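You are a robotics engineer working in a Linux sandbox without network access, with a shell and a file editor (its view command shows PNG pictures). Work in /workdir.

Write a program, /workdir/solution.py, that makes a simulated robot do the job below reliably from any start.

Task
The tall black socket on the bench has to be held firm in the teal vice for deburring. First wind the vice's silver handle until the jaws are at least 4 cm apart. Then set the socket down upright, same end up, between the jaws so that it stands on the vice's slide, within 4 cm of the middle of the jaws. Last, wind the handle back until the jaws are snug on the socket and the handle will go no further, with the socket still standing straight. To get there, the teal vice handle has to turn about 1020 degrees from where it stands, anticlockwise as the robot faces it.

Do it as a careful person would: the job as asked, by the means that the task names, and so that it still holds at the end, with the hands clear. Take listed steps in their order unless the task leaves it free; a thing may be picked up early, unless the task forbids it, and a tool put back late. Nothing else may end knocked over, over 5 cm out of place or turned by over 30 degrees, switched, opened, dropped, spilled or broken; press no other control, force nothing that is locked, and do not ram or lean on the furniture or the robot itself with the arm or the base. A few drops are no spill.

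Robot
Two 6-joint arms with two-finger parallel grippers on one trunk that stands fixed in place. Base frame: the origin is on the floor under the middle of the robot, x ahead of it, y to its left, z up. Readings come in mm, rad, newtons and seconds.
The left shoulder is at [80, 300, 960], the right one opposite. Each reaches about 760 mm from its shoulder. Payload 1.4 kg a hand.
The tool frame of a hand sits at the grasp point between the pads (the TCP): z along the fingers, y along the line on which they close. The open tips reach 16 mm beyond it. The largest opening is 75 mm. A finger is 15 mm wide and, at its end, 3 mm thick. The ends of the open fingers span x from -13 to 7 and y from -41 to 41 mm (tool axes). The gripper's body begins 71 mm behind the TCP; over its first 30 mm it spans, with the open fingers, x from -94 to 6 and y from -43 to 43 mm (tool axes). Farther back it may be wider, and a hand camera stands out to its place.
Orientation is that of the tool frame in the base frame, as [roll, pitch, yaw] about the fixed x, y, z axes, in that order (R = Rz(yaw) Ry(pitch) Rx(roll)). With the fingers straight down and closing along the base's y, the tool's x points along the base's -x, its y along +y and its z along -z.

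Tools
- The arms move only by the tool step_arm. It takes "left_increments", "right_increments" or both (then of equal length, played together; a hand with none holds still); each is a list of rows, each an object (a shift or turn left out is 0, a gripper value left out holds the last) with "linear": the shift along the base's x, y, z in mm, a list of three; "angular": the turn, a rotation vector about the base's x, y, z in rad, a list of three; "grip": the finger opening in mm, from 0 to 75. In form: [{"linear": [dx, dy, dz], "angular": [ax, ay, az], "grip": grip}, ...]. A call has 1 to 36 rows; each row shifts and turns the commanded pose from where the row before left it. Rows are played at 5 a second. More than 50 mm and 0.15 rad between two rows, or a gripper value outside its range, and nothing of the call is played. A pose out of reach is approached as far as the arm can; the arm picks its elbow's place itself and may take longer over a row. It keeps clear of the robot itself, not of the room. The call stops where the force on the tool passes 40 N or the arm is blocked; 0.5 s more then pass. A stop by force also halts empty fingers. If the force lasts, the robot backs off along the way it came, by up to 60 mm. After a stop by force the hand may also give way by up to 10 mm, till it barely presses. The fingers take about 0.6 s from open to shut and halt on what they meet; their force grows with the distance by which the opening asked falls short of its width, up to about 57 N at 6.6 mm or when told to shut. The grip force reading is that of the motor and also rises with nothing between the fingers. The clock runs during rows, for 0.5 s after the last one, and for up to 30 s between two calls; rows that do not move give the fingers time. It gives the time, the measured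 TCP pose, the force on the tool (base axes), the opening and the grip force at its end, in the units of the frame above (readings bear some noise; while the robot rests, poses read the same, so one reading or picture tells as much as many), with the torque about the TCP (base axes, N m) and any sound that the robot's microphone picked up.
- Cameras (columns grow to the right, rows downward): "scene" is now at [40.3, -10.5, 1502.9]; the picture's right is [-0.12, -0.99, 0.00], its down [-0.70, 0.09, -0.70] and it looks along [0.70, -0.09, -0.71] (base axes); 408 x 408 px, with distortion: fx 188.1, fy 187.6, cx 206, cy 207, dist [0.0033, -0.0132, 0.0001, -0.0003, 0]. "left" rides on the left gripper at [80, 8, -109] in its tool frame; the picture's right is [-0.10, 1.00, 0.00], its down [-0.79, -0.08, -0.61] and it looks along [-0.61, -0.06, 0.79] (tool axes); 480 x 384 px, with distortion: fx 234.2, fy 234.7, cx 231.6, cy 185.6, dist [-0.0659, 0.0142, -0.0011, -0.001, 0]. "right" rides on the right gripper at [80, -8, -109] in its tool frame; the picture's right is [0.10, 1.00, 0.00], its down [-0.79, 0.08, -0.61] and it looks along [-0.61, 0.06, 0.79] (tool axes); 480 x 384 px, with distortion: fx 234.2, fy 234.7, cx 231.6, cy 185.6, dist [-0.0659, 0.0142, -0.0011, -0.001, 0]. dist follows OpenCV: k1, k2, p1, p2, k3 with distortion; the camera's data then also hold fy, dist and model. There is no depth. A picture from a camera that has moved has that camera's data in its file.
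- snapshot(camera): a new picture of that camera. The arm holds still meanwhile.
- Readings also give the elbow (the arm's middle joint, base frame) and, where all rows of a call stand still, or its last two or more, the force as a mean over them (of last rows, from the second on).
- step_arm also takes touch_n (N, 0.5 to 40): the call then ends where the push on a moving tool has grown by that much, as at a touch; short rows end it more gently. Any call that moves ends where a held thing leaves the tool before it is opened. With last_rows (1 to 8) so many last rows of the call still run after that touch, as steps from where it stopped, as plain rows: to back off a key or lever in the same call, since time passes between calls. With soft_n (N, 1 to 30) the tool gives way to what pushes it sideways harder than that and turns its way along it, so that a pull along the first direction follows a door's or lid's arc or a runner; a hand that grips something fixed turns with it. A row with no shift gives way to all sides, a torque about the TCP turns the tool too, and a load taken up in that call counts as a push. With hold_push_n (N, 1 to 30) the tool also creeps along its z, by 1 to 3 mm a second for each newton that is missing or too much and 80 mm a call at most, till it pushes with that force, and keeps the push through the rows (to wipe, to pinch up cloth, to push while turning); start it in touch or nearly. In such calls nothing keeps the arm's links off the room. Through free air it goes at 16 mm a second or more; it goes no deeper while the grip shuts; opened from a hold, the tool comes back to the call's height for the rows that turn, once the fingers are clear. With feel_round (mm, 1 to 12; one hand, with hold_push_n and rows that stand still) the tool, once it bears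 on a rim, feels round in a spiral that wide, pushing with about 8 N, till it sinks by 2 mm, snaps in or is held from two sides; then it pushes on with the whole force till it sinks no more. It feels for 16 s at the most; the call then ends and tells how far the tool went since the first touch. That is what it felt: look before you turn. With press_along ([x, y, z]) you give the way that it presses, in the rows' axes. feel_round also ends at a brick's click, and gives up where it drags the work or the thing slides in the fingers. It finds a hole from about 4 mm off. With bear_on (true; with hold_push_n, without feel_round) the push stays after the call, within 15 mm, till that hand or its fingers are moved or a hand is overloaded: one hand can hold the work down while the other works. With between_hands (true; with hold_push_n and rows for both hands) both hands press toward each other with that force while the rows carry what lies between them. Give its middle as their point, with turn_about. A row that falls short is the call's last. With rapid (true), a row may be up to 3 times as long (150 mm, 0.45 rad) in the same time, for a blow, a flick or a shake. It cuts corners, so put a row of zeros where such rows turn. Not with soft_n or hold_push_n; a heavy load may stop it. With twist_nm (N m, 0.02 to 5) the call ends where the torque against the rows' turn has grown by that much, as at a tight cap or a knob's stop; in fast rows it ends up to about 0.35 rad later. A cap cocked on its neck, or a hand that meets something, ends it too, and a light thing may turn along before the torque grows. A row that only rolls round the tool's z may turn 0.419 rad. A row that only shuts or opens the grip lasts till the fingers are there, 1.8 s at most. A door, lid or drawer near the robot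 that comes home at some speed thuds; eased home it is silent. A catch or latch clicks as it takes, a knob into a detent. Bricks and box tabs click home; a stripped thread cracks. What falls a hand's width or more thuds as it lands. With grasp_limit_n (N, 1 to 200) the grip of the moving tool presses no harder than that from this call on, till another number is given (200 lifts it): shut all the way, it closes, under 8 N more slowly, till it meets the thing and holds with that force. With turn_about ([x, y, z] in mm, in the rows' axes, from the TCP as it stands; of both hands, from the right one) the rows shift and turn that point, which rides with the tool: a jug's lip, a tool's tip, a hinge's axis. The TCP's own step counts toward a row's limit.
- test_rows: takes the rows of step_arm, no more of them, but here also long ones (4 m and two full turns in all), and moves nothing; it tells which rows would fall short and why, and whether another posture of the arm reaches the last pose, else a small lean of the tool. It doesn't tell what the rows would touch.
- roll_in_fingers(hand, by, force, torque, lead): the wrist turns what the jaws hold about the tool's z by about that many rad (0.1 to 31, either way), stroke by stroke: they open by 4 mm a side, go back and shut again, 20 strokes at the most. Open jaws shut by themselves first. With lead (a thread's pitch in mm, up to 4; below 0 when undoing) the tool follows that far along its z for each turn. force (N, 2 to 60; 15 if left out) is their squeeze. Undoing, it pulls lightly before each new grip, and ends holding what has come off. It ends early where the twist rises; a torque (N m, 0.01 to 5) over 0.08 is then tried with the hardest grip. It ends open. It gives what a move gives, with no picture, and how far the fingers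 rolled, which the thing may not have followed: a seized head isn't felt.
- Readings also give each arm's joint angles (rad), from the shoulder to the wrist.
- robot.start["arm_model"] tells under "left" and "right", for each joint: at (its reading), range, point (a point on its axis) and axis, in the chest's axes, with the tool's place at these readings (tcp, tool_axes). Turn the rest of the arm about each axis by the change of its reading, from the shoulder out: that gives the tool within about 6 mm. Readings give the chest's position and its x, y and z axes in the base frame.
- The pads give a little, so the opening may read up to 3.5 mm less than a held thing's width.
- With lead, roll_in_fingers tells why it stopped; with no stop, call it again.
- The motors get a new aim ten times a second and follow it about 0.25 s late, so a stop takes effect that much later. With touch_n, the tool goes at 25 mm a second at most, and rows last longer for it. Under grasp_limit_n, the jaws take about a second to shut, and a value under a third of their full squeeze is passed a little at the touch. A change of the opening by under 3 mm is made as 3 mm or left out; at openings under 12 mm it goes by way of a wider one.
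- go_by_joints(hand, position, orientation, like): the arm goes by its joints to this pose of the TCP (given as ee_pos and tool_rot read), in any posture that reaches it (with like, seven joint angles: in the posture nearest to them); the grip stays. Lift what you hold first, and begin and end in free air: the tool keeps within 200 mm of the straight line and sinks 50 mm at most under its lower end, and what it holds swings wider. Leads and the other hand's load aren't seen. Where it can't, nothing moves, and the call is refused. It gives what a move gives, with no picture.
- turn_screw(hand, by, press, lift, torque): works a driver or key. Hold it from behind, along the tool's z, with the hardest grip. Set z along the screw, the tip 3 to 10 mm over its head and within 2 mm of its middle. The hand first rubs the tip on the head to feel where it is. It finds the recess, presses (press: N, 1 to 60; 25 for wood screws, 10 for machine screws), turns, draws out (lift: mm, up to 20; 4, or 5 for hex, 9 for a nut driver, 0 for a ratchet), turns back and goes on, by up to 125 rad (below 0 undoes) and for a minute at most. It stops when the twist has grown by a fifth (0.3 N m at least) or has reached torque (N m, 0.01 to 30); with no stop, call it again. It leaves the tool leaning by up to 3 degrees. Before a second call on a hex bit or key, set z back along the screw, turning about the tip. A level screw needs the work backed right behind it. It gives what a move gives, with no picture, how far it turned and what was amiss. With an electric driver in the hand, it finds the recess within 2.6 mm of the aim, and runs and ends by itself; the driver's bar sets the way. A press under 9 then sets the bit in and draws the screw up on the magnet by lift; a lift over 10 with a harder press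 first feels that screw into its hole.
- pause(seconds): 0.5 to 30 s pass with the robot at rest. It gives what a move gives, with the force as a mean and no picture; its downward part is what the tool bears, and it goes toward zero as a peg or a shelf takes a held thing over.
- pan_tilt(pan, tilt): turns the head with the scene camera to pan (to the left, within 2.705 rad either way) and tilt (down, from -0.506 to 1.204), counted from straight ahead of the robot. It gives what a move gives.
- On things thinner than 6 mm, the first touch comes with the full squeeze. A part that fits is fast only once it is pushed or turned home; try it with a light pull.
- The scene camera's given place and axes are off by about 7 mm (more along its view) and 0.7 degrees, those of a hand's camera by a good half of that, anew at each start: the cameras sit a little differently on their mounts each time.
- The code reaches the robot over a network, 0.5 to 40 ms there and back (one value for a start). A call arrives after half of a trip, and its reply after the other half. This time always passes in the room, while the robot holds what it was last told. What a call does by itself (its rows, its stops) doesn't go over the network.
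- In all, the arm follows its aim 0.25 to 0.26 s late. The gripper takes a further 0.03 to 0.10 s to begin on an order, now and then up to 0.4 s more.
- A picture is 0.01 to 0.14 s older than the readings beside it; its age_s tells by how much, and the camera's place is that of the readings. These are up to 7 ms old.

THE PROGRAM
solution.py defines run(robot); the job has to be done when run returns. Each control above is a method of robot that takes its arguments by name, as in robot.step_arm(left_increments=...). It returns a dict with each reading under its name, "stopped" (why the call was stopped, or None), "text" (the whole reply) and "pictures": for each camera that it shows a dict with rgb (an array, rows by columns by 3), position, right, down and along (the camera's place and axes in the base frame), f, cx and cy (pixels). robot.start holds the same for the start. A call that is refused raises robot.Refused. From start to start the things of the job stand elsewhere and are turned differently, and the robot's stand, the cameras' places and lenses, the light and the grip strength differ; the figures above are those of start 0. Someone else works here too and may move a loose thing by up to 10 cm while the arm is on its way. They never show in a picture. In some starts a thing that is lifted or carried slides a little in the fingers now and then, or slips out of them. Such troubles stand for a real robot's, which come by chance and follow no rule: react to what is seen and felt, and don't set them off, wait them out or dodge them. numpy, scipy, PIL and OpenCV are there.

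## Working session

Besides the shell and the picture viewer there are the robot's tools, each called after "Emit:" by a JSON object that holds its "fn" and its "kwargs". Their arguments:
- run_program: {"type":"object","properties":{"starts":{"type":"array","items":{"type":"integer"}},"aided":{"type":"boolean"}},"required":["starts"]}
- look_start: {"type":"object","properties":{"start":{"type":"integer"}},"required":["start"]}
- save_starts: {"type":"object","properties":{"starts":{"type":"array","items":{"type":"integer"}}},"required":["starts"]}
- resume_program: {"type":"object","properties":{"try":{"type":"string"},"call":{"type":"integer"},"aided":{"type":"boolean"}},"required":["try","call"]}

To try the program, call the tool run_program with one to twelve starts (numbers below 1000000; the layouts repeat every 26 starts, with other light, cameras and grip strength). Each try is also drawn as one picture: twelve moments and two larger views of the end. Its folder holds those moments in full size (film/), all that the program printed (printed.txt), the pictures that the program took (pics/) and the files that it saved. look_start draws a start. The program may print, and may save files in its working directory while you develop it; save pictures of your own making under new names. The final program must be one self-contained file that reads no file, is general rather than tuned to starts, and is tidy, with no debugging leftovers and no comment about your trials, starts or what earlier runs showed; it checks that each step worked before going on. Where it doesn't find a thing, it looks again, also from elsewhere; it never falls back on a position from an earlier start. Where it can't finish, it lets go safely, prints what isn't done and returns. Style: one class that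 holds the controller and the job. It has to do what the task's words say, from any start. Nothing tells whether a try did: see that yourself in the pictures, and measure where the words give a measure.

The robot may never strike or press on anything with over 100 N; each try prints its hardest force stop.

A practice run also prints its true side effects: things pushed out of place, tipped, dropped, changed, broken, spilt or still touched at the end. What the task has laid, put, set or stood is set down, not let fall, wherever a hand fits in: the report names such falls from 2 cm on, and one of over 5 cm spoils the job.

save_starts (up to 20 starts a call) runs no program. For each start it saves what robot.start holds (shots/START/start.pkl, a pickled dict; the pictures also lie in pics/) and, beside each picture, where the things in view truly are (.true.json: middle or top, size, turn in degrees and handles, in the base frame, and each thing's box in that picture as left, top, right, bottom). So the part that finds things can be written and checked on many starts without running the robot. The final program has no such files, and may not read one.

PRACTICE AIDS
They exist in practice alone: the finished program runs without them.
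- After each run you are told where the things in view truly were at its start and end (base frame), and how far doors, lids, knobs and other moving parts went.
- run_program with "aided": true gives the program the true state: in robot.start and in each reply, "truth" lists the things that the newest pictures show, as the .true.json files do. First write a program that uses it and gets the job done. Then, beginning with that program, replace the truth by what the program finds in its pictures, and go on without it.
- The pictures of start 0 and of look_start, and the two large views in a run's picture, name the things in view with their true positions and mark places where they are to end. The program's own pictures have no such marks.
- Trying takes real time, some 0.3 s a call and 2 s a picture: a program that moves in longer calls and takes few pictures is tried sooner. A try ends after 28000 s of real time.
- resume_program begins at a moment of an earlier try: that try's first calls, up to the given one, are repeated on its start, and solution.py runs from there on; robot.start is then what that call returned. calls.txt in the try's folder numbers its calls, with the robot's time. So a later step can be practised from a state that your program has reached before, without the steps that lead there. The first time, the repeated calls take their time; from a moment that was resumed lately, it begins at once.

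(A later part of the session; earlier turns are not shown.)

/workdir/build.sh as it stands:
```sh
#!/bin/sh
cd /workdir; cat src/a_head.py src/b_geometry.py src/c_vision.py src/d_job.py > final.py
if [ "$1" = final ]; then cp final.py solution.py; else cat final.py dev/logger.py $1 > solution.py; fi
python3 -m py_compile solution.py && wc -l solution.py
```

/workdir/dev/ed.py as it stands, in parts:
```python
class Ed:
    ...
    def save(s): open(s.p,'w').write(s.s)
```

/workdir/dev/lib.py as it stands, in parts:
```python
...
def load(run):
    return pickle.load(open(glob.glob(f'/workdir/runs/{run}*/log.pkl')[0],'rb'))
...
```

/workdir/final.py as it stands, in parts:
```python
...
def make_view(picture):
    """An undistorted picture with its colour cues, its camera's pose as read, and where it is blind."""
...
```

View /workdir/m1.png

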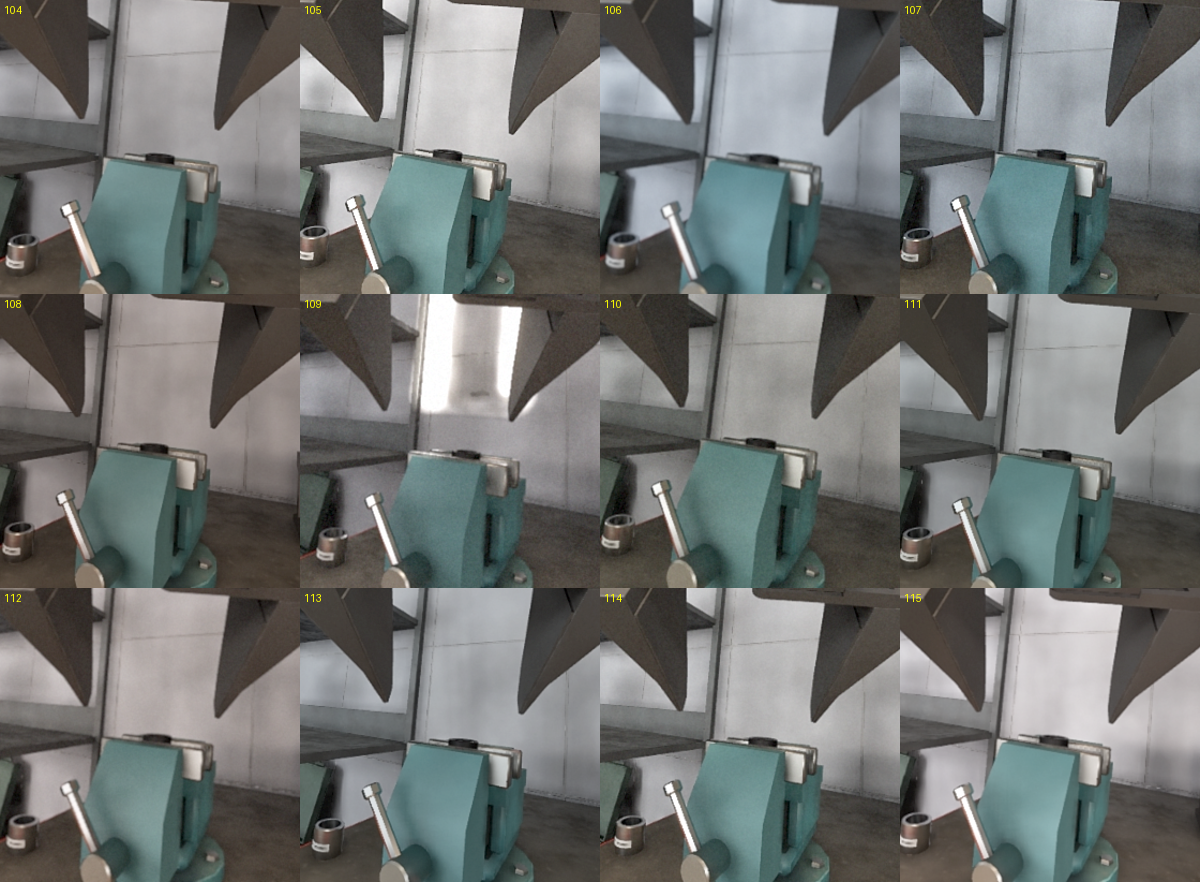

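View /workdir/m2.png

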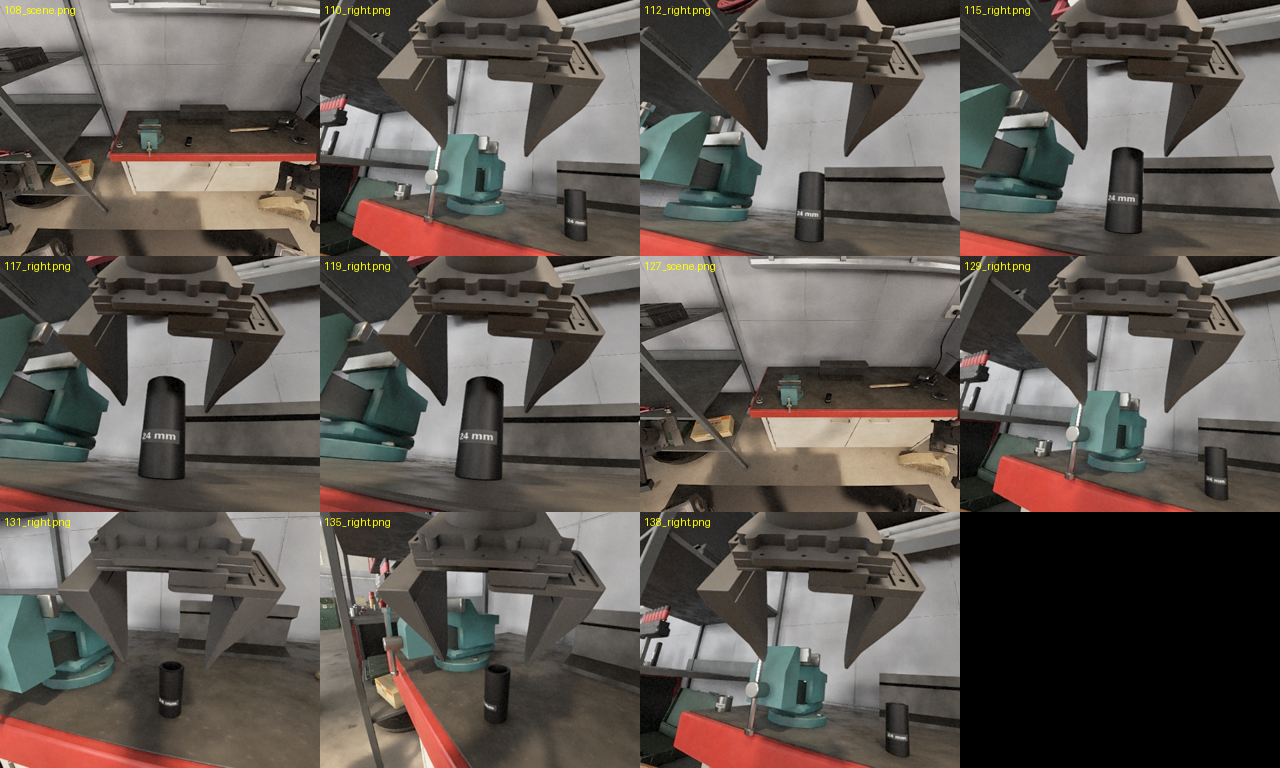

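Emit:
{"fn": "run_program", "kwargs": {"starts": [116,117,118,119,120,121,122,123,124,125,126,127]}}

```text
start 116: the program ran to its end; ended at 548 s after 274 calls; force stops 0; side effects: none; picture: runs/026_start116/film.png
truly, at the start (base frame, mm): teal vice handle middle [583.0, 120.0, 915.0], turned to 1620.0 degrees (shut 0.0, open 2880.0); impact socket middle [660.0, -100.0, 877.0], turned -90.0 degrees; socket middle [650.0, 301.0, 859.0], turned -90.0 degrees; teal vice jaw middle [672.0, 120.0, 930.0], slid to 27.0 (shut 0.0, open 48.0)
truly, at the end (base frame, mm): teal vice handle middle [578.0, 120.0, 915.0], turned to 1925.2 degrees (shut 0.0, open 2880.0); impact socket middle [675.0, 118.0, 974.0], turned -165.0 degrees; socket middle [491.0, 672.0, 949.0], turned -101.0 degrees
truly, parts that move: teal vice handle turns from 0 (shut) to 2880 (open) degrees: 1620 at the start, 1620 to 2791.6 on the way, 1925.2 at the end; teal vice jaw slides from 0 (shut) to 48 (open) mm: 27 at the start, 27 to 46.5 on the way, 32.1 at the end
The socket stands clamped in the vice.

start 117: the program ran to its end; ended at 384 s after 198 calls; force stops 0; side effects: none; picture: runs/026_start117/film.png
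truly, at the start (base frame, mm): teal vice handle middle [533.0, 120.0, 915.0], turned to 1620.0 degrees (shut 0.0, open 2880.0); impact socket middle [610.0, -100.0, 877.0], turned -90.0 degrees; socket middle [600.0, 301.0, 859.0], turned -90.0 degrees; teal vice jaw middle [622.0, 120.0, 930.0], slid to 27.0 (shut 0.0, open 48.0)
truly, at the end (base frame, mm): teal vice handle middle [528.0, 120.0, 915.0], turned to 1925.8 degrees (shut 0.0, open 2880.0); impact socket middle [625.0, 119.0, 974.0], turned -75.0 degrees; socket middle [600.0, 301.0, 859.0], turned -90.0 degrees
truly, parts that move: teal vice handle turns from 0 (shut) to 2880 (open) degrees: 1620 at the start, 1620 to 2789 on the way, 1925.8 at the end; teal vice jaw slides from 0 (shut) to 48 (open) mm: 27 at the start, 27 to 46.5 on the way, 32.1 at the end
The socket stands clamped in the vice.

start 118: the program ran to its end; ended at 374 s after 195 calls; force stops 0; side effects: none; picture: runs/026_start118/film.png
truly, at the start (base frame, mm): teal vice handle middle [533.0, 120.0, 915.0], turned to 1620.0 degrees (shut 0.0, open 2880.0); impact socket middle [610.0, -100.0, 877.0], turned -90.0 degrees; socket middle [600.0, 301.0, 859.0], turned -90.0 degrees; teal vice jaw middle [622.0, 120.0, 930.0], slid to 27.0 (shut 0.0, open 48.0)
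truly, at the end (base frame, mm): teal vice handle middle [528.0, 120.0, 915.0], turned to 1925.3 degrees (shut 0.0, open 2880.0); impact socket middle [625.0, 119.0, 974.0], turned -75.0 degrees; socket middle [441.0, 672.0, 949.0], turned -101.0 degrees; socket middle [600.0, 301.0, 859.0], turned -90.0 degrees
truly, parts that move: teal vice handle turns from 0 (shut) to 2880 (open) degrees: 1620 at the start, 1616 to 2789.2 on the way, 1925.3 at the end; teal vice jaw slides from 0 (shut) to 48 (open) mm: 27 at the start, 26.9 to 46.5 on the way, 32.1 at the end
The socket stands clamped in the vice.

start 119: the program ran to its end; ended at 771 s after 372 calls; force stops 0; side effects: none; picture: runs/026_start119/film.png
truly, at the start (base frame, mm): teal vice handle middle [533.0, 170.0, 915.0], turned to 1620.0 degrees (shut 0.0, open 2880.0); impact socket middle [610.0, -50.0, 877.0], turned -90.0 degrees; socket middle [600.0, 351.0, 859.0], turned -90.0 degrees; teal vice jaw middle [622.0, 170.0, 930.0], slid to 27.0 (shut 0.0, open 48.0)
truly, at the end (base frame, mm): teal vice handle middle [514.0, 170.0, 915.0], turned to 2788.4 degrees (shut 0.0, open 2880.0); impact socket middle [610.0, -50.0, 877.0], turned -90.0 degrees; socket middle [441.0, 722.0, 949.0], turned -101.0 degrees; socket middle [600.0, 351.0, 859.0], turned -90.0 degrees; teal vice jaw middle [602.0, 170.0, 930.0], slid to 46.5 (shut 0.0, open 48.0)
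truly, parts that move: teal vice handle turns from 0 (shut) to 2880 (open) degrees: 1620 at the start, 1617.6 to 2788.4 on the way, 2788.4 at the end; teal vice jaw slides from 0 (shut) to 48 (open) mm: 27 at the start, 27 to 46.5 on the way, 46.5 at the end
Stopped because the socket could not be brought into the vice. Not done: stand the socket in the vice; tighten the vice.

start 120: the program ran to its end; ended at 384 s after 208 calls; force stops 0; side effects: none; picture: runs/026_start120/film.png
truly, at the start (base frame, mm): teal vice handle middle [533.0, 20.0, 915.0], turned to 1620.0 degrees (shut 0.0, open 2880.0); impact socket middle [610.0, -200.0, 877.0], turned -90.0 degrees; teal vice jaws top [630.0, 20.0, 937.0], turned -90.0 degrees; socket middle [600.0, 201.0, 859.0], turned -90.0 degrees; teal vice jaw middle [622.0, 20.0, 930.0], slid to 27.0 (shut 0.0, open 48.0)
truly, at the end (base frame, mm): teal vice handle middle [528.0, 20.0, 915.0], turned to 1924.8 degrees (shut 0.0, open 2880.0); impact socket middle [625.0, 19.0, 974.0], turned -75.0 degrees; teal vice jaws top [630.0, 20.0, 937.0], turned -90.0 degrees; socket middle [441.0, 572.0, 949.0], turned -101.0 degrees
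truly, parts that move: teal vice handle turns from 0 (shut) to 2880 (open) degrees: 1620 at the start, 1617.7 to 2789.9 on the way, 1924.8 at the end; teal vice jaw slides from 0 (shut) to 48 (open) mm: 27 at the start, 27 to 46.5 on the way, 32.1 at the end
The socket stands clamped in the vice.

start 121: the program ran to its end; ended at 377 s after 202 calls; force stops 0; side effects: none; picture: runs/026_start121/film.png
truly, at the start (base frame, mm): teal vice handle middle [533.0, 20.0, 915.0], turned to 1620.0 degrees (shut 0.0, open 2880.0); impact socket middle [610.0, -200.0, 877.0], turned -90.0 degrees; teal vice jaws top [630.0, 20.0, 937.0], turned -90.0 degrees; socket middle [600.0, 201.0, 859.0], turned -90.0 degrees; teal vice jaw middle [622.0, 20.0, 930.0], slid to 27.0 (shut 0.0, open 48.0)
truly, at the end (base frame, mm): teal vice handle middle [528.0, 20.0, 915.0], turned to 1925.9 degrees (shut 0.0, open 2880.0); impact socket middle [625.0, 20.0, 974.0], turned -75.0 degrees; teal vice jaws top [630.0, 20.0, 937.0], turned -90.0 degrees; socket middle [441.0, 572.0, 949.0], turned -101.0 degrees; hose pliers middle [463.0, 708.0, 936.0], turned -85.0 degrees
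truly, parts that move: teal vice handle turns from 0 (shut) to 2880 (open) degrees: 1620 at the start, 1616.3 to 2789 on the way, 1925.9 at the end; teal vice jaw slides from 0 (shut) to 48 (open) mm: 27 at the start, 26.9 to 46.5 on the way, 32.1 at the end
The socket stands clamped in the vice.

start 122: the program ran to its end; ended at 382 s after 208 calls; force stops 0; side effects: none; picture: runs/026_start122/film.png
truly, at the start (base frame, mm): teal vice handle middle [533.0, 70.0, 915.0], turned to 1620.0 degrees (shut 0.0, open 2880.0); impact socket middle [610.0, -150.0, 877.0], turned -90.0 degrees; socket middle [600.0, 251.0, 859.0], turned -90.0 degrees; teal vice jaw middle [622.0, 70.0, 930.0], slid to 27.0 (shut 0.0, open 48.0)
truly, at the end (base frame, mm): teal vice handle middle [528.0, 70.0, 915.0], turned to 1925.9 degrees (shut 0.0, open 2880.0); impact socket middle [625.0, 72.0, 974.0], turned -75.0 degrees; socket middle [441.0, 622.0, 949.0], turned -101.0 degrees; socket middle [600.0, 251.0, 859.0], turned -90.0 degrees
truly, parts that move: teal vice handle turns from 0 (shut) to 2880 (open) degrees: 1620 at the start, 1617.5 to 2789.8 on the way, 1925.9 at the end; teal vice jaw slides from 0 (shut) to 48 (open) mm: 27 at the start, 27 to 46.5 on the way, 32.1 at the end
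The socket stands clamped in the vice.

start 123: the program ran to its end; ended at 379 s after 200 calls; force stops 0; side effects: none; picture: runs/026_start123/film.png
truly, at the start (base frame, mm): teal vice handle middle [583.0, 70.0, 915.0], turned to 1620.0 degrees (shut 0.0, open 2880.0); impact socket middle [660.0, -150.0, 877.0], turned -90.0 degrees; socket middle [650.0, 251.0, 859.0], turned -90.0 degrees; teal vice jaw middle [672.0, 70.0, 930.0], slid to 27.0 (shut 0.0, open 48.0)
truly, at the end (base frame, mm): teal vice handle middle [578.0, 70.0, 915.0], turned to 1924.9 degrees (shut 0.0, open 2880.0); impact socket middle [675.0, 68.0, 974.0], turned -75.0 degrees
truly, parts that move: teal vice handle turns from 0 (shut) to 2880 (open) degrees: 1620 at the start, 1618.5 to 2790.1 on the way, 1924.9 at the end; teal vice jaw slides from 0 (shut) to 48 (open) mm: 27 at the start, 27 to 46.5 on the way, 32.1 at the end
The socket stands clamped in the vice.

start 124: the program ran to its end; ended at 386 s after 204 calls; force stops 0; side effects: none; picture: runs/026_start124/film.png
truly, at the start (base frame, mm): teal vice handle middle [533.0, 70.0, 915.0], turned to 1620.0 degrees (shut 0.0, open 2880.0); impact socket middle [610.0, -150.0, 877.0], turned -90.0 degrees; socket middle [600.0, 251.0, 859.0], turned -90.0 degrees; teal vice jaw middle [622.0, 70.0, 930.0], slid to 27.0 (shut 0.0, open 48.0)
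truly, at the end (base frame, mm): teal vice handle middle [528.0, 70.0, 915.0], turned to 1925.8 degrees (shut 0.0, open 2880.0); impact socket middle [625.0, 70.0, 974.0], turned -75.0 degrees; socket middle [441.0, 622.0, 949.0], turned -101.0 degrees; socket middle [600.0, 251.0, 859.0], turned -90.0 degrees; moving half of the red hose pliers middle [447.0, 766.0, 936.0], turned to 0.0 degrees (shut 0.0, open 30.0); hose pliers middle [463.0, 758.0, 936.0], turned -85.0 degrees
truly, parts that move: teal vice handle turns from 0 (shut) to 2880 (open) degrees: 1620 at the start, 1616.7 to 2789 on the way, 1925.8 at the end; teal vice jaw slides from 0 (shut) to 48 (open) mm: 27 at the start, 26.9 to 46.5 on the way, 32.1 at the end; moving half of the red hose pliers turns from 0 (shut) to 30 (open) degrees: 0 at the start, 0 to 0 on the way, 0 at the end
The socket stands clamped in the vice.

start 125: the program ran to its end; ended at 437 s after 228 calls; force stops 0; side effects: none; picture: runs/026_start125/film.png
truly, at the start (base frame, mm): teal vice handle middle [633.0, 70.0, 915.0], turned to 1620.0 degrees (shut 0.0, open 2880.0); impact socket middle [710.0, -150.0, 877.0], turned -90.0 degrees; socket middle [700.0, 251.0, 859.0], turned -90.0 degrees; teal vice jaw middle [722.0, 70.0, 930.0], slid to 27.0 (shut 0.0, open 48.0)
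truly, at the end (base frame, mm): teal vice handle middle [628.0, 70.0, 915.0], turned to 1926.2 degrees (shut 0.0, open 2880.0); impact socket middle [725.0, 74.0, 974.0], turned -75.0 degrees; socket middle [541.0, 622.0, 949.0], turned -101.0 degrees
truly, parts that move: teal vice handle turns from 0 (shut) to 2880 (open) degrees: 1620 at the start, 1617.8 to 2789.6 on the way, 1926.2 at the end; teal vice jaw slides from 0 (shut) to 48 (open) mm: 27 at the start, 27 to 46.5 on the way, 32.1 at the end
The socket stands clamped in the vice.

start 126: the program ran to its end; ended at 444 s after 236 calls; force stops 0; side effects: none; picture: runs/026_start126/film.png
truly, at the start (base frame, mm): teal vice handle middle [633.0, 70.0, 915.0], turned to 1620.0 degrees (shut 0.0, open 2880.0); impact socket middle [710.0, -150.0, 877.0], turned -90.0 degrees; teal vice jaws top [729.0, 70.0, 937.0], turned -90.0 degrees; socket middle [700.0, 251.0, 859.0], turned -90.0 degrees; teal vice jaw middle [722.0, 70.0, 930.0], slid to 27.0 (shut 0.0, open 48.0)
truly, at the end (base frame, mm): teal vice handle middle [628.0, 70.0, 915.0], turned to 1926.0 degrees (shut 0.0, open 2880.0); impact socket middle [725.0, 73.0, 974.0], turned -75.0 degrees; socket middle [541.0, 622.0, 949.0], turned -101.0 degrees
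truly, parts that move: teal vice handle turns from 0 (shut) to 2880 (open) degrees: 1620 at the start, 1617.1 to 2790.6 on the way, 1926 at the end; teal vice jaw slides from 0 (shut) to 48 (open) mm: 27 at the start, 27 to 46.5 on the way, 32.1 at the end
The socket stands clamped in the vice.

start 127: the program ran to its end; ended at 381 s after 206 calls; force stops 0; side effects: none; picture: runs/026_start127/film.png
truly, at the start (base frame, mm): teal vice handle middle [583.0, -30.0, 915.0], turned to 1620.0 degrees (shut 0.0, open 2880.0); impact socket middle [660.0, -250.0, 877.0], turned -90.0 degrees; teal vice jaws top [680.0, -30.0, 937.0], turned -90.0 degrees; socket middle [650.0, 151.0, 859.0], turned -90.0 degrees; teal vice jaw middle [672.0, -30.0, 930.0], slid to 27.0 (shut 0.0, open 48.0)
truly, at the end (base frame, mm): teal vice handle middle [578.0, -30.0, 915.0], turned to 1924.8 degrees (shut 0.0, open 2880.0); impact socket middle [675.0, -27.0, 974.0], turned -75.0 degrees; teal vice jaws top [680.0, -30.0, 937.0], turned -90.0 degrees; socket middle [491.0, 522.0, 949.0], turned -101.0 degrees; moving half of the red hose pliers middle [497.0, 666.0, 936.0], turned to 0.0 degrees (shut 0.0, open 30.0); hose pliers middle [513.0, 658.0, 936.0], turned -85.0 degrees
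truly, parts that move: teal vice handle turns from 0 (shut) to 2880 (open) degrees: 1620 at the start, 1620 to 2791.4 on the way, 1924.8 at the end; teal vice jaw slides from 0 (shut) to 48 (open) mm: 27 at the start, 27 to 46.5 on the way, 32.1 at the end; moving half of the red hose pliers turns from 0 (shut) to 30 (open) degrees: 0 at the start, 0 to 0 on the way, 0 at the end
The socket stands clamped in the vice.
```

```bash
cd /workdir && ls runs/026_start119/pics | grep png | tr '\n' ' ' | sed 's/.png//g'; echo; cat > dev/sheet.py <<'E'
import sys,glob,os
from PIL import Image, ImageDraw
run,a,b=sys.argv[1],int(sys.argv[2]),int(sys.argv[3]); cols=int(sys.argv[4]) if len(sys.argv)>4 else 4
ps=[p for p in sorted(glob.glob(f'runs/{run}/pics/*.png')) if a<=int(os.path.basename(p)[:3])<=b]
size=(1280//cols,1024//cols); rows=(len(ps)+cols-1)//cols
S=Image.new('RGB',(cols*size[0],rows*size[1]))
for i,p in enumerate(ps):
    im=Image.open(p).convert('RGB').rotate(0 if 'scene' in p else 180).resize(size).point(lambda v:int(255*(v/255)**0.8))
    ImageDraw.Draw(im).text((4,4),os.path.basename(p),fill=(255,255,0)); S.paste(im,((i%cols)*size[0],(i//cols)*size[1]))
S.save('m1.png')
E
python3 dev/sheet.py 026_start119 100 150
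```

```text
000_left 000_right 000_scene 005_scene 007_scene 009_scene 011_scene 013_scene 016_right 020_right 034_right 048_right 062_right 076_right 090_right 103_right 115_right 118_scene 120_left 122_left 126_scene 128_right 130_right 134_right 138_left 141_left 143_left 146_scene 148_right 150_right 154_right 158_left 160_left 163_left 166_scene 168_right 170_right 173_right 178_left 180_left 182_left 186_scene 188_right 190_right 193_right 198_left 200_left 202_left 205_scene 207_right 209_right 212_right 217_left 219_left 221_left 224_scene 226_right 228_right 231_right 236_left 238_left 240_left 243_scene 245_right 247_right 250_right 255_left 257_left 259_left 262_scene 264_right 266_right 269_right 273_left 276_left 278_left 281_scene 283_right 285_right 288_right 292_left 294_left 297_left 300_scene 302_right 304_right 307_right 311_left 313_left 316_left 319_scene 321_right 323_right 326_right 330_left 332_left 335_left 338_scene 340_right 342_right 345_right 349_left 351_left 353_left 357_scene 359_right 361_right 364_right 368_left 370_left 372_left 376_scene 378_right 380_right 383_right 387_left 389_left 391_left 395_scene 397_right 399_right 402_right 406_left 408_left 410_left 
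```

View /workdir/m1.png

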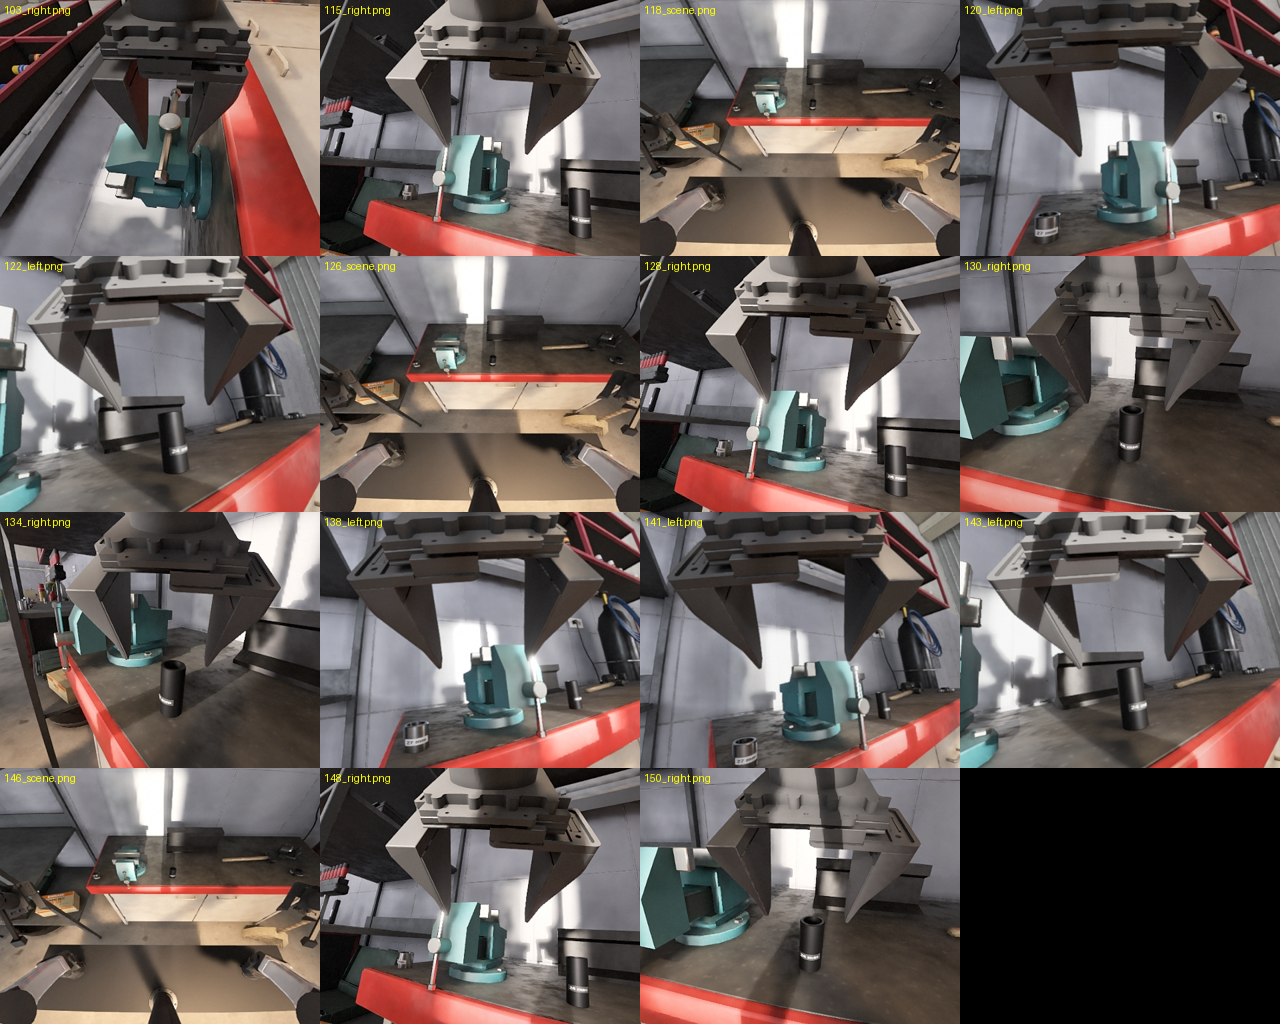

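```bash
cd /workdir && cp solution.py good_v1.py && ./build.sh && python3 dev/sheet.py 026_start119 0 13 3 && cat dev/lib.py
```

```text
1385 solution.py
import sys,pickle,json,glob,time
from PIL import Image,ImageDraw
exec(''.join(open(f'/workdir/src/{n}.py').read() for n in('a_head','b_geometry','c_vision')))
np.set_printoptions(precision=2,suppress=True,linewidth=170)
def rpy(a): return Rotation.from_euler('xyz',a).as_matrix()
def toolpose(r,h): return make_pose(r[h+'_ee_pos'],rpy(r[h+'_tool_rot']))
def draw(v,pts=(),s=1,box=None,flip=True,text=''):
    a=(255*(v.rgb/255)**.65); a[v.blind>0]*=[.7,.7,1]; im=Image.fromarray(a.astype(np.uint8)); box=box or (0,0,*im.size)
    im=im.crop(box); im=im.resize((im.size[0]*s,im.size[1]*s),Image.BICUBIC); D=ImageDraw.Draw(im)
    for P,c in pts:
        for p in P: x,y=(p-box[:2]+.5)*s; D.rectangle((x-.5,y-.5,x+.5,y+.5),fill=c)
    if flip: im=im.rotate(180)
    ImageDraw.Draw(im).text((3,3),text,fill='yellow'); return im
def sheet(ims,cols,name='m1.png'):
    w=max(i.size[0] for i in ims); h=max(i.size[1] for i in ims)
    W=Image.new('RGB',(w*cols,h*((len(ims)+cols-1)//cols)))
    for i,im in enumerate(ims): W.paste(im,((i%cols)*w,(i//cols)*h))
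    W.save(name)
def thing(r,n):
    t=[t for t in r.get('truth',[]) if t['name']==n]; return t[0] if t else None
def looks(run):
    start,log=pickle.load(open(f'/workdir/runs/{run}/log.pkl','rb')); last=start; mounts={}
    H=thing(start,'teal vice handle'); O=np.array([H['pivot'][0]+110,H['pivot'][1],840.]); ang=1620
    for h in SIDES:
        v=make_view(start['pictures'][h]); nom=np.linalg.inv(toolpose(start,h))@v.pose
        mounts[h]=fit_mount(v,nom,start[h+'_grip_width'])[0]
    S=thing(start,'impact socket')
    for i,(name,tag,k,r,cmd) in enumerate(log):
        if 'left_ee_pos' in r: last=r
        if thing(r,'teal vice handle'): ang=thing(r,'teal vice handle')['now']
        S=thing(r,'impact socket') or S
        if name=='snapshot':
            c=k['camera']; v=make_view(r['pictures'][c]); cam=v.pose
            if c!='scene':
                cam=toolpose(last,c)@mounts[c]; blind_to_gripper(v,mounts[c],last[c+'_grip_width'])
            yield Record(i=i,tag=tag,c=c,view=v,camera=shifted(cam,-O),O=O,ang=ang,gap=ang/60,last=last,mount=mounts.get(c),S=np.array(S['centre'])-O,tilt=S['tilt'],
                         tool=shifted(toolpose(last,c),-O) if c!='scene' else None)
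exec(open('/workdir/src/d_job.py').read())
def load(run):
    return pickle.load(open(glob.glob(f'/workdir/runs/{run}*/log.pkl')[0],'rb'))
def job_at(start,log,n):
    """the job as it stood when call n (1-based, as in notes) returned"""
    j=ViceJob.__new__(ViceJob); j.__dict__.update(pickle.loads(log[n-1][4])); j.readings=start
    for e in log[:n]:
        if 'left_ee_pos' in e[3]: j.readings=e[3]
    j.winder=j.hands['right']; j.robot=Record(snapshot=lambda camera: log[n-1][3]); return j
def origin(start):
    H=thing(start,'teal vice handle'); return np.array([H['pivot'][0]+110,H['pivot'][1],840.])
def relook(run,side):
    """(n, tag, joints, true tool pose in base frame, load, share, job)"""
    start,log=load(run); O=origin(start); out=[]
    for n,(name,tag,k,r,st) in enumerate(log,1):
        if name=='snapshot' and k['camera']==side and 'look_at_vice' in tag:
            j=job_at(start,log,n); h=j.hands[side]; H=thing(r,'teal vice handle')
            f=j.look_at_vice(h,12 if h.located else 25) if 'insert' not in tag else j.look_at_vice(h,6)
            if f: out.append(Record(n=n,tag=tag,q=j.joints(h),T=shifted(j.tool(h),O),load=h.load,share=f.share,h=h,j=j,read=j.read_pose(h),drive=h.drive))
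    return out
```

Emit:
{"fn": "run_program", "kwargs": {"starts": [119], "aided": true}}

```text
start 119: the program ran to its end; ended at 18 s after 12 calls; force stops 0; side effects: none; picture: runs/027_start119/film.png
truly, at the start (base frame, mm): teal vice handle middle [533.0, 170.0, 915.0], turned to 1620.0 degrees (shut 0.0, open 2880.0); impact socket middle [610.0, -50.0, 877.0], turned -90.0 degrees; socket middle [600.0, 351.0, 859.0], turned -90.0 degrees; teal vice jaw middle [622.0, 170.0, 930.0], slid to 27.0 (shut 0.0, open 48.0)
truly, at the end (base frame, mm): teal vice handle middle [533.0, 170.0, 915.0], turned to 1620.0 degrees (shut 0.0, open 2880.0); impact socket middle [610.0, -50.0, 877.0], turned -90.0 degrees; socket middle [441.0, 722.0, 949.0], turned -101.0 degrees; socket middle [600.0, 351.0, 859.0], turned -90.0 degrees
truly, parts that move: teal vice handle turns from 0 (shut) to 2880 (open) degrees: 1620 at the start, 1620 to 1620 on the way, 1620 at the end; teal vice jaw slides from 0 (shut) to 48 (open) mm: 27 at the start, 27 to 27 on the way, 27 at the end
Stopped because the vice was not found. Not done: open the vice; stand the socket in the vice; tighten the vice.
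```

View /workdir/m1.png

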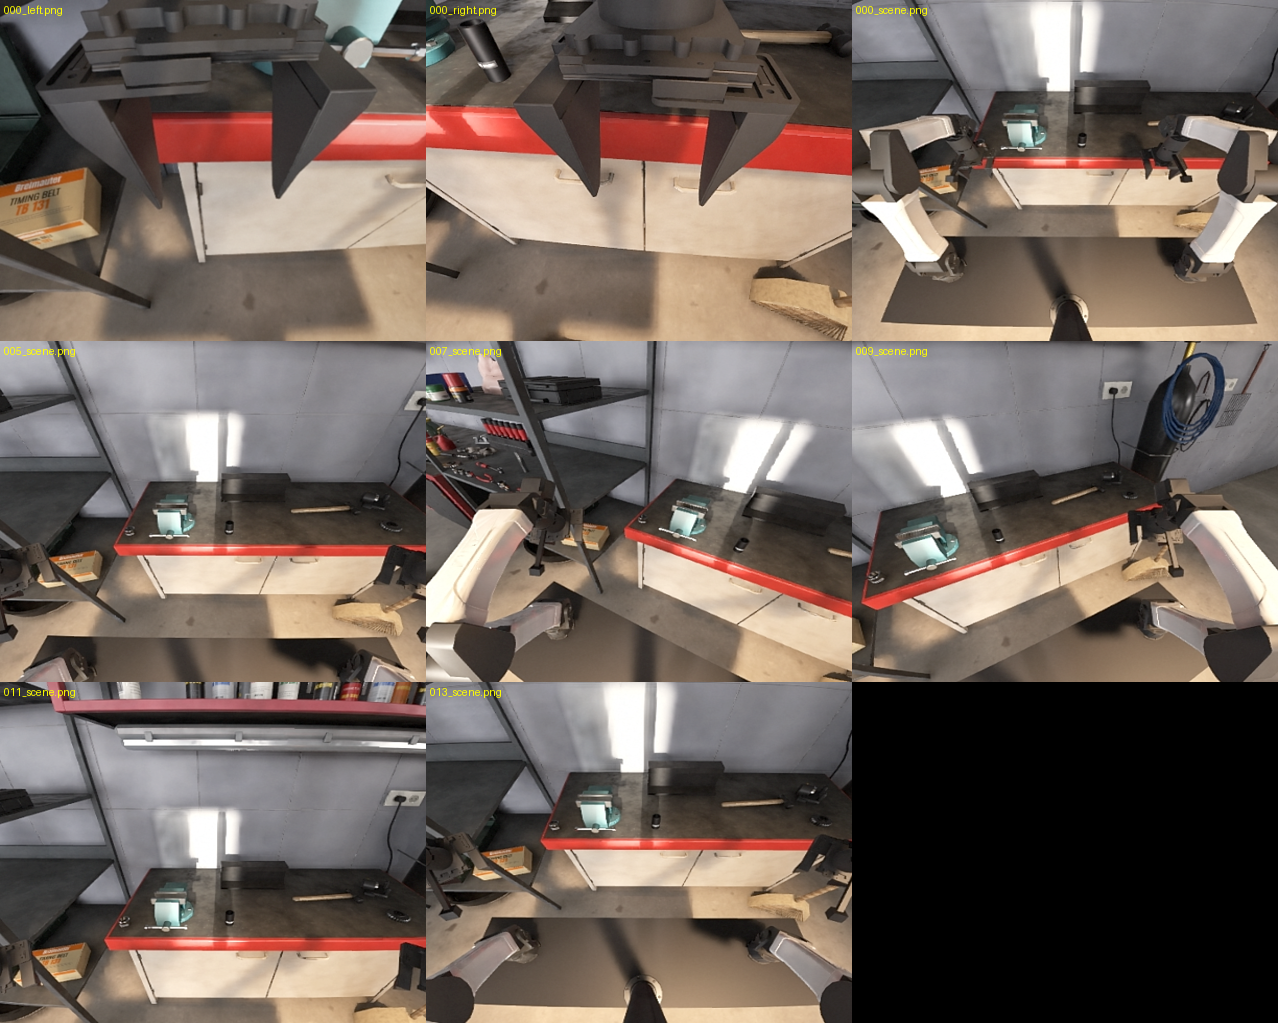

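```bash
cd /workdir && ls shots | wc -l; ls shots | sort -n | tr '\n' ' '; cat runs/027_start119/notes.txt | cut -c1-150; grep -l "find_vice" dev/*.py; python3 - <<'E'
exec(open('dev/lib.py').read())
start,log=load('027_start119')
v=make_view(start['pictures']['scene'])
print(np.median(v.teal[v.light>np.median(v.light)]))
for y in range(128,180,5): print(y,[ (tuple(v.rgb[y,x].astype(int).tolist()),round(float(v.teal[y,x]),2)) for x in (150,160,170,178)])
E
```

```text
26
0 1 2 3 4 5 6 7 8 9 10 11 12 13 14 15 16 17 18 19 20 21 22 23 24 25   0      fit_mount [-6.1 -1.9  6.8] 0.85
  0      fit_mount [ 3.1  0.6 -6.1] 0.86
  0      fit_vice share 0.30 d[129.2  46.2 -73.7][ 0.   0.  -4.1] gap 30.0>30.0
  1 survey/park step_arm {'left_increments': [{'linear': [-14.95901413000297, -0.712656676077188, 19.55276148021062], 'angular': [-0.00120468954749826
  2 survey/park step_arm {'right_increments': [{'linear': [-15.00143477506765, 1.1149509683102679, 19.657931771538642], 'angular': [0.0071734628053626
  3 survey pan_tilt {'pan': 0.0, 'tilt': 0.75}  S[ -33. -220.   37.] t0 H1620
  4 survey/scene_view snapshot {'camera': 'scene'}  S[ -33. -220.   37.] t0 H1620
  4      fit_vice share 0.35 d[ 24.3 -59.4  36.8][ 0. -0.  3.] gap 30.0>30.0
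  5 survey pan_tilt {'pan': 0.5, 'tilt': 0.75}  S[ -33. -220.   37.] t0 H1620
  6 survey/scene_view snapshot {'camera': 'scene'}  S[ -33. -220.   37.] t0 H1620
  6      fit_vice share 0.36 d[-66.8 -41.8 110.5][-0.  -0.   2.2] gap 30.0>30.0
  7 survey pan_tilt {'pan': -0.5, 'tilt': 0.75}  S[ -33. -220.   37.] t0 H1620
  8 survey/scene_view snapshot {'camera': 'scene'}  S[ -33. -220.   37.] t0 H1620
  8      fit_vice share 0.24 d[109.6 -98.4   7.3][ 0.  -0.   1.5] gap 30.0>30.0
  9 survey pan_tilt {'pan': 0.0, 'tilt': 0.5}  S[ -33. -220.   37.] t0 H1620
 10 survey/scene_view snapshot {'camera': 'scene'}  S[ -33. -220.   37.] t0 H1620
 10      fit_vice share 0.34 d[ 154.4  -13.1 -199.3][ 0.  -0.   2.1] gap 30.0>30.0
 11 survey pan_tilt {'pan': 0.0, 'tilt': 1.0}  S[ -33. -220.   37.] t0 H1620
 12 survey/scene_view snapshot {'camera': 'scene'}  S[ -33. -220.   37.] t0 H1620
 12      fit_vice share 0.37 d[20.3 16.2 11.7][ 0.   0.  -4.1] gap 30.0>30.0
dev/edit5.py
dev/v3.py
dev/v7.py
-0.0999796
128 [((34, 32, 30), -0.05), ((45, 60, 58), 0.22), ((44, 58, 56), 0.22), ((54, 60, 58), 0.07)]
133 [((41, 47, 45), 0.08), ((55, 71, 66), 0.18), ((96, 124, 118), 0.2), ((58, 61, 58), 0.02)]
138 [((42, 34, 27), -0.18), ((33, 28, 22), -0.14), ((59, 54, 47), -0.1), ((62, 60, 54), -0.06)]
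143 [((65, 67, 64), 0.01), ((63, 67, 63), 0.04), ((89, 89, 82), -0.01), ((43, 44, 41), -0.02)]
148 [((139, 153, 145), 0.08), ((163, 177, 169), 0.07), ((188, 209, 203), 0.09), ((59, 59, 51), -0.02)]
153 [((176, 189, 179), 0.05), ((200, 210, 200), 0.03), ((228, 235, 234), 0.04), ((47, 78, 74), 0.35)]
158 [((164, 176, 167), 0.05), ((189, 201, 192), 0.05), ((237, 254, 250), 0.06), ((75, 107, 101), 0.29)]
163 [((125, 135, 128), 0.05), ((163, 180, 171), 0.08), ((231, 253, 247), 0.08), ((92, 122, 113), 0.24)]
168 [((48, 49, 43), -0.0), ((127, 149, 142), 0.14), ((204, 242, 234), 0.15), ((117, 164, 156), 0.29)]
173 [((44, 39, 33), -0.11), ((44, 60, 54), 0.2), ((142, 193, 188), 0.27), ((80, 88, 79), 0.08)]
178 [((62, 57, 51), -0.08), ((185, 173, 155), -0.09), ((85, 80, 72), -0.06), ((118, 111, 101), -0.07)]
```

Emit:
{"fn": "save_starts", "kwargs": {"starts": [1000,1001,1002,1003,1004,1005,1006,1007,1008,1009,1010,1011,1012,1013,1014,1015,1016,1017,1018,1019]}}

```text
shots/1000: start.pkl, pics/000_scene.true.json, pics/000_right.true.json, pics/000_left.true.json
shots/1001: start.pkl, pics/000_scene.true.json, pics/000_right.true.json, pics/000_left.true.json
shots/1002: start.pkl, pics/000_scene.true.json, pics/000_right.true.json, pics/000_left.true.json
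shots/1003: start.pkl, pics/000_scene.true.json, pics/000_right.true.json, pics/000_left.true.json
shots/1004: start.pkl, pics/000_scene.true.json, pics/000_right.true.json, pics/000_left.true.json
shots/1005: start.pkl, pics/000_scene.true.json, pics/000_right.true.json, pics/000_left.true.json
shots/1006: start.pkl, pics/000_scene.true.json, pics/000_right.true.json, pics/000_left.true.json
shots/1007: start.pkl, pics/000_scene.true.json, pics/000_right.true.json, pics/000_left.true.json
shots/1008: start.pkl, pics/000_scene.true.json, pics/000_right.true.json, pics/000_left.true.json
shots/1009: start.pkl, pics/000_scene.true.json, pics/000_right.true.json, pics/000_left.true.json
shots/1010: start.pkl, pics/000_scene.true.json, pics/000_right.true.json, pics/000_left.true.json
shots/1011: start.pkl, pics/000_scene.true.json, pics/000_right.true.json, pics/000_left.true.json
shots/1012: start.pkl, pics/000_scene.true.json, pics/000_right.true.json, pics/000_left.true.json
shots/1013: start.pkl, pics/000_scene.true.json, pics/000_right.true.json, pics/000_left.true.json
shots/1014: start.pkl, pics/000_scene.true.json, pics/000_right.true.json, pics/000_left.true.json
shots/1015: start.pkl, pics/000_scene.true.json, pics/000_right.true.json, pics/000_left.true.json
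shots/1016: start.pkl, pics/000_scene.true.json, pics/000_right.true.json, pics/000_left.true.json
shots/1017: start.pkl, pics/000_scene.true.json, pics/000_right.true.json, pics/000_left.true.json
shots/1018: start.pkl, pics/000_scene.true.json, pics/000_right.true.json, pics/000_left.true.json
shots/1019: start.pkl, pics/000_scene.true.json, pics/000_right.true.json, pics/000_left.true.json
```

Emit:
{"fn": "save_starts", "kwargs": {"starts": [1020,1021,1022,1023,1024,1025,1026,1027,1028,1029,1030,1031,1032,1033,1034,1035,1036,1037,1038,1039]}}

```text
shots/1020: start.pkl, pics/000_scene.true.json, pics/000_right.true.json, pics/000_left.true.json
shots/1021: start.pkl, pics/000_scene.true.json, pics/000_right.true.json, pics/000_left.true.json
shots/1022: start.pkl, pics/000_scene.true.json, pics/000_right.true.json, pics/000_left.true.json
shots/1023: start.pkl, pics/000_scene.true.json, pics/000_right.true.json, pics/000_left.true.json
shots/1024: start.pkl, pics/000_scene.true.json, pics/000_right.true.json, pics/000_left.true.json
shots/1025: start.pkl, pics/000_scene.true.json, pics/000_right.true.json, pics/000_left.true.json
shots/1026: start.pkl, pics/000_scene.true.json, pics/000_right.true.json, pics/000_left.true.json
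shots/1027: start.pkl, pics/000_scene.true.json, pics/000_right.true.json, pics/000_left.true.json
shots/1028: start.pkl, pics/000_scene.true.json, pics/000_right.true.json, pics/000_left.true.json
shots/1029: start.pkl, pics/000_scene.true.json, pics/000_right.true.json, pics/000_left.true.json
shots/1030: start.pkl, pics/000_scene.true.json, pics/000_right.true.json, pics/000_left.true.json
shots/1031: start.pkl, pics/000_scene.true.json, pics/000_right.true.json, pics/000_left.true.json
shots/1032: start.pkl, pics/000_scene.true.json, pics/000_right.true.json, pics/000_left.true.json
shots/1033: start.pkl, pics/000_scene.true.json, pics/000_right.true.json, pics/000_left.true.json
shots/1034: start.pkl, pics/000_scene.true.json, pics/000_right.true.json, pics/000_left.true.json
shots/1035: start.pkl, pics/000_scene.true.json, pics/000_right.true.json, pics/000_left.true.json
shots/1036: start.pkl, pics/000_scene.true.json, pics/000_right.true.json, pics/000_left.true.json
shots/1037: start.pkl, pics/000_scene.true.json, pics/000_right.true.json, pics/000_left.true.json
shots/1038: start.pkl, pics/000_scene.true.json, pics/000_right.true.json, pics/000_left.true.json
shots/1039: start.pkl, pics/000_scene.true.json, pics/000_right.true.json, pics/000_left.true.json
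```

Emit:
{"fn": "save_starts", "kwargs": {"starts": [1040,1041,1042,1043,1044,1045,1046,1047,1048,1049,1050,1051,1052,1053,1054,1055,1056,1057,1058,1059]}}

```text
shots/1040: start.pkl, pics/000_scene.true.json, pics/000_right.true.json, pics/000_left.true.json
shots/1041: start.pkl, pics/000_scene.true.json, pics/000_right.true.json, pics/000_left.true.json
shots/1042: start.pkl, pics/000_scene.true.json, pics/000_right.true.json, pics/000_left.true.json
shots/1043: start.pkl, pics/000_scene.true.json, pics/000_right.true.json, pics/000_left.true.json
shots/1044: start.pkl, pics/000_scene.true.json, pics/000_right.true.json, pics/000_left.true.json
shots/1045: start.pkl, pics/000_scene.true.json, pics/000_right.true.json, pics/000_left.true.json
shots/1046: start.pkl, pics/000_scene.true.json, pics/000_right.true.json, pics/000_left.true.json
shots/1047: start.pkl, pics/000_scene.true.json, pics/000_right.true.json, pics/000_left.true.json
shots/1048: start.pkl, pics/000_scene.true.json, pics/000_right.true.json, pics/000_left.true.json
shots/1049: start.pkl, pics/000_scene.true.json, pics/000_right.true.json, pics/000_left.true.json
shots/1050: start.pkl, pics/000_scene.true.json, pics/000_right.true.json, pics/000_left.true.json
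shots/1051: start.pkl, pics/000_scene.true.json, pics/000_right.true.json, pics/000_left.true.json
shots/1052: start.pkl, pics/000_scene.true.json, pics/000_right.true.json, pics/000_left.true.json
shots/1053: start.pkl, pics/000_scene.true.json, pics/000_right.true.json, pics/000_left.true.json
shots/1054: start.pkl, pics/000_scene.true.json, pics/000_right.true.json, pics/000_left.true.json
shots/1055: start.pkl, pics/000_scene.true.json, pics/000_right.true.json, pics/000_left.true.json
shots/1056: start.pkl, pics/000_scene.true.json, pics/000_right.true.json, pics/000_left.true.json
shots/1057: start.pkl, pics/000_scene.true.json, pics/000_right.true.json, pics/000_left.true.json
shots/1058: start.pkl, pics/000_scene.true.json, pics/000_right.true.json, pics/000_left.true.json
shots/1059: start.pkl, pics/000_scene.true.json, pics/000_right.true.json, pics/000_left.true.json
```

Emit:
{"fn": "save_starts", "kwargs": {"starts": [1060,1061,1062,1063,1064,1065,1066,1067,1068,1069,1070,1071,1072,1073,1074,1075,1076,1077,1078,1079]}}

```text
shots/1060: start.pkl, pics/000_scene.true.json, pics/000_right.true.json, pics/000_left.true.json
shots/1061: start.pkl, pics/000_scene.true.json, pics/000_right.true.json, pics/000_left.true.json
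shots/1062: start.pkl, pics/000_scene.true.json, pics/000_right.true.json, pics/000_left.true.json
shots/1063: start.pkl, pics/000_scene.true.json, pics/000_right.true.json, pics/000_left.true.json
shots/1064: start.pkl, pics/000_scene.true.json, pics/000_right.true.json, pics/000_left.true.json
shots/1065: start.pkl, pics/000_scene.true.json, pics/000_right.true.json, pics/000_left.true.json
shots/1066: start.pkl, pics/000_scene.true.json, pics/000_right.true.json, pics/000_left.true.json
shots/1067: start.pkl, pics/000_scene.true.json, pics/000_right.true.json, pics/000_left.true.json
shots/1068: start.pkl, pics/000_scene.true.json, pics/000_right.true.json, pics/000_left.true.json
shots/1069: start.pkl, pics/000_scene.true.json, pics/000_right.true.json, pics/000_left.true.json
shots/1070: start.pkl, pics/000_scene.true.json, pics/000_right.true.json, pics/000_left.true.json
shots/1071: start.pkl, pics/000_scene.true.json, pics/000_right.true.json, pics/000_left.true.json
shots/1072: start.pkl, pics/000_scene.true.json, pics/000_right.true.json, pics/000_left.true.json
shots/1073: start.pkl, pics/000_scene.true.json, pics/000_right.true.json, pics/000_left.true.json
shots/1074: start.pkl, pics/000_scene.true.json, pics/000_right.true.json, pics/000_left.true.json
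shots/1075: start.pkl, pics/000_scene.true.json, pics/000_right.true.json, pics/000_left.true.json
shots/1076: start.pkl, pics/000_scene.true.json, pics/000_right.true.json, pics/000_left.true.json
shots/1077: start.pkl, pics/000_scene.true.json, pics/000_right.true.json, pics/000_left.true.json
shots/1078: start.pkl, pics/000_scene.true.json, pics/000_right.true.json, pics/000_left.true.json
shots/1079: start.pkl, pics/000_scene.true.json, pics/000_right.true.json, pics/000_left.true.json
```

Emit:
{"fn": "save_starts", "kwargs": {"starts": [1080,1081,1082,1083,1084,1085,1086,1087,1088,1089,1090,1091,1092,1093,1094,1095,1096,1097,1098,1099]}}

```text
shots/1080: start.pkl, pics/000_scene.true.json, pics/000_right.true.json, pics/000_left.true.json
shots/1081: start.pkl, pics/000_scene.true.json, pics/000_right.true.json, pics/000_left.true.json
shots/1082: start.pkl, pics/000_scene.true.json, pics/000_right.true.json, pics/000_left.true.json
shots/1083: start.pkl, pics/000_scene.true.json, pics/000_right.true.json, pics/000_left.true.json
shots/1084: start.pkl, pics/000_scene.true.json, pics/000_right.true.json, pics/000_left.true.json
shots/1085: start.pkl, pics/000_scene.true.json, pics/000_right.true.json, pics/000_left.true.json
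shots/1086: start.pkl, pics/000_scene.true.json, pics/000_right.true.json, pics/000_left.true.json
shots/1087: start.pkl, pics/000_scene.true.json, pics/000_right.true.json, pics/000_left.true.json
shots/1088: start.pkl, pics/000_scene.true.json, pics/000_right.true.json, pics/000_left.true.json
shots/1089: start.pkl, pics/000_scene.true.json, pics/000_right.true.json, pics/000_left.true.json
shots/1090: start.pkl, pics/000_scene.true.json, pics/000_right.true.json, pics/000_left.true.json
shots/1091: start.pkl, pics/000_scene.true.json, pics/000_right.true.json, pics/000_left.true.json
shots/1092: start.pkl, pics/000_scene.true.json, pics/000_right.true.json, pics/000_left.true.json
shots/1093: start.pkl, pics/000_scene.true.json, pics/000_right.true.json, pics/000_left.true.json
shots/1094: start.pkl, pics/000_scene.true.json, pics/000_right.true.json, pics/000_left.true.json
shots/1095: start.pkl, pics/000_scene.true.json, pics/000_right.true.json, pics/000_left.true.json
shots/1096: start.pkl, pics/000_scene.true.json, pics/000_right.true.json, pics/000_left.true.json
shots/1097: start.pkl, pics/000_scene.true.json, pics/000_right.true.json, pics/000_left.true.json
shots/1098: start.pkl, pics/000_scene.true.json, pics/000_right.true.json, pics/000_left.true.json
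shots/1099: start.pkl, pics/000_scene.true.json, pics/000_right.true.json, pics/000_left.true.json
```

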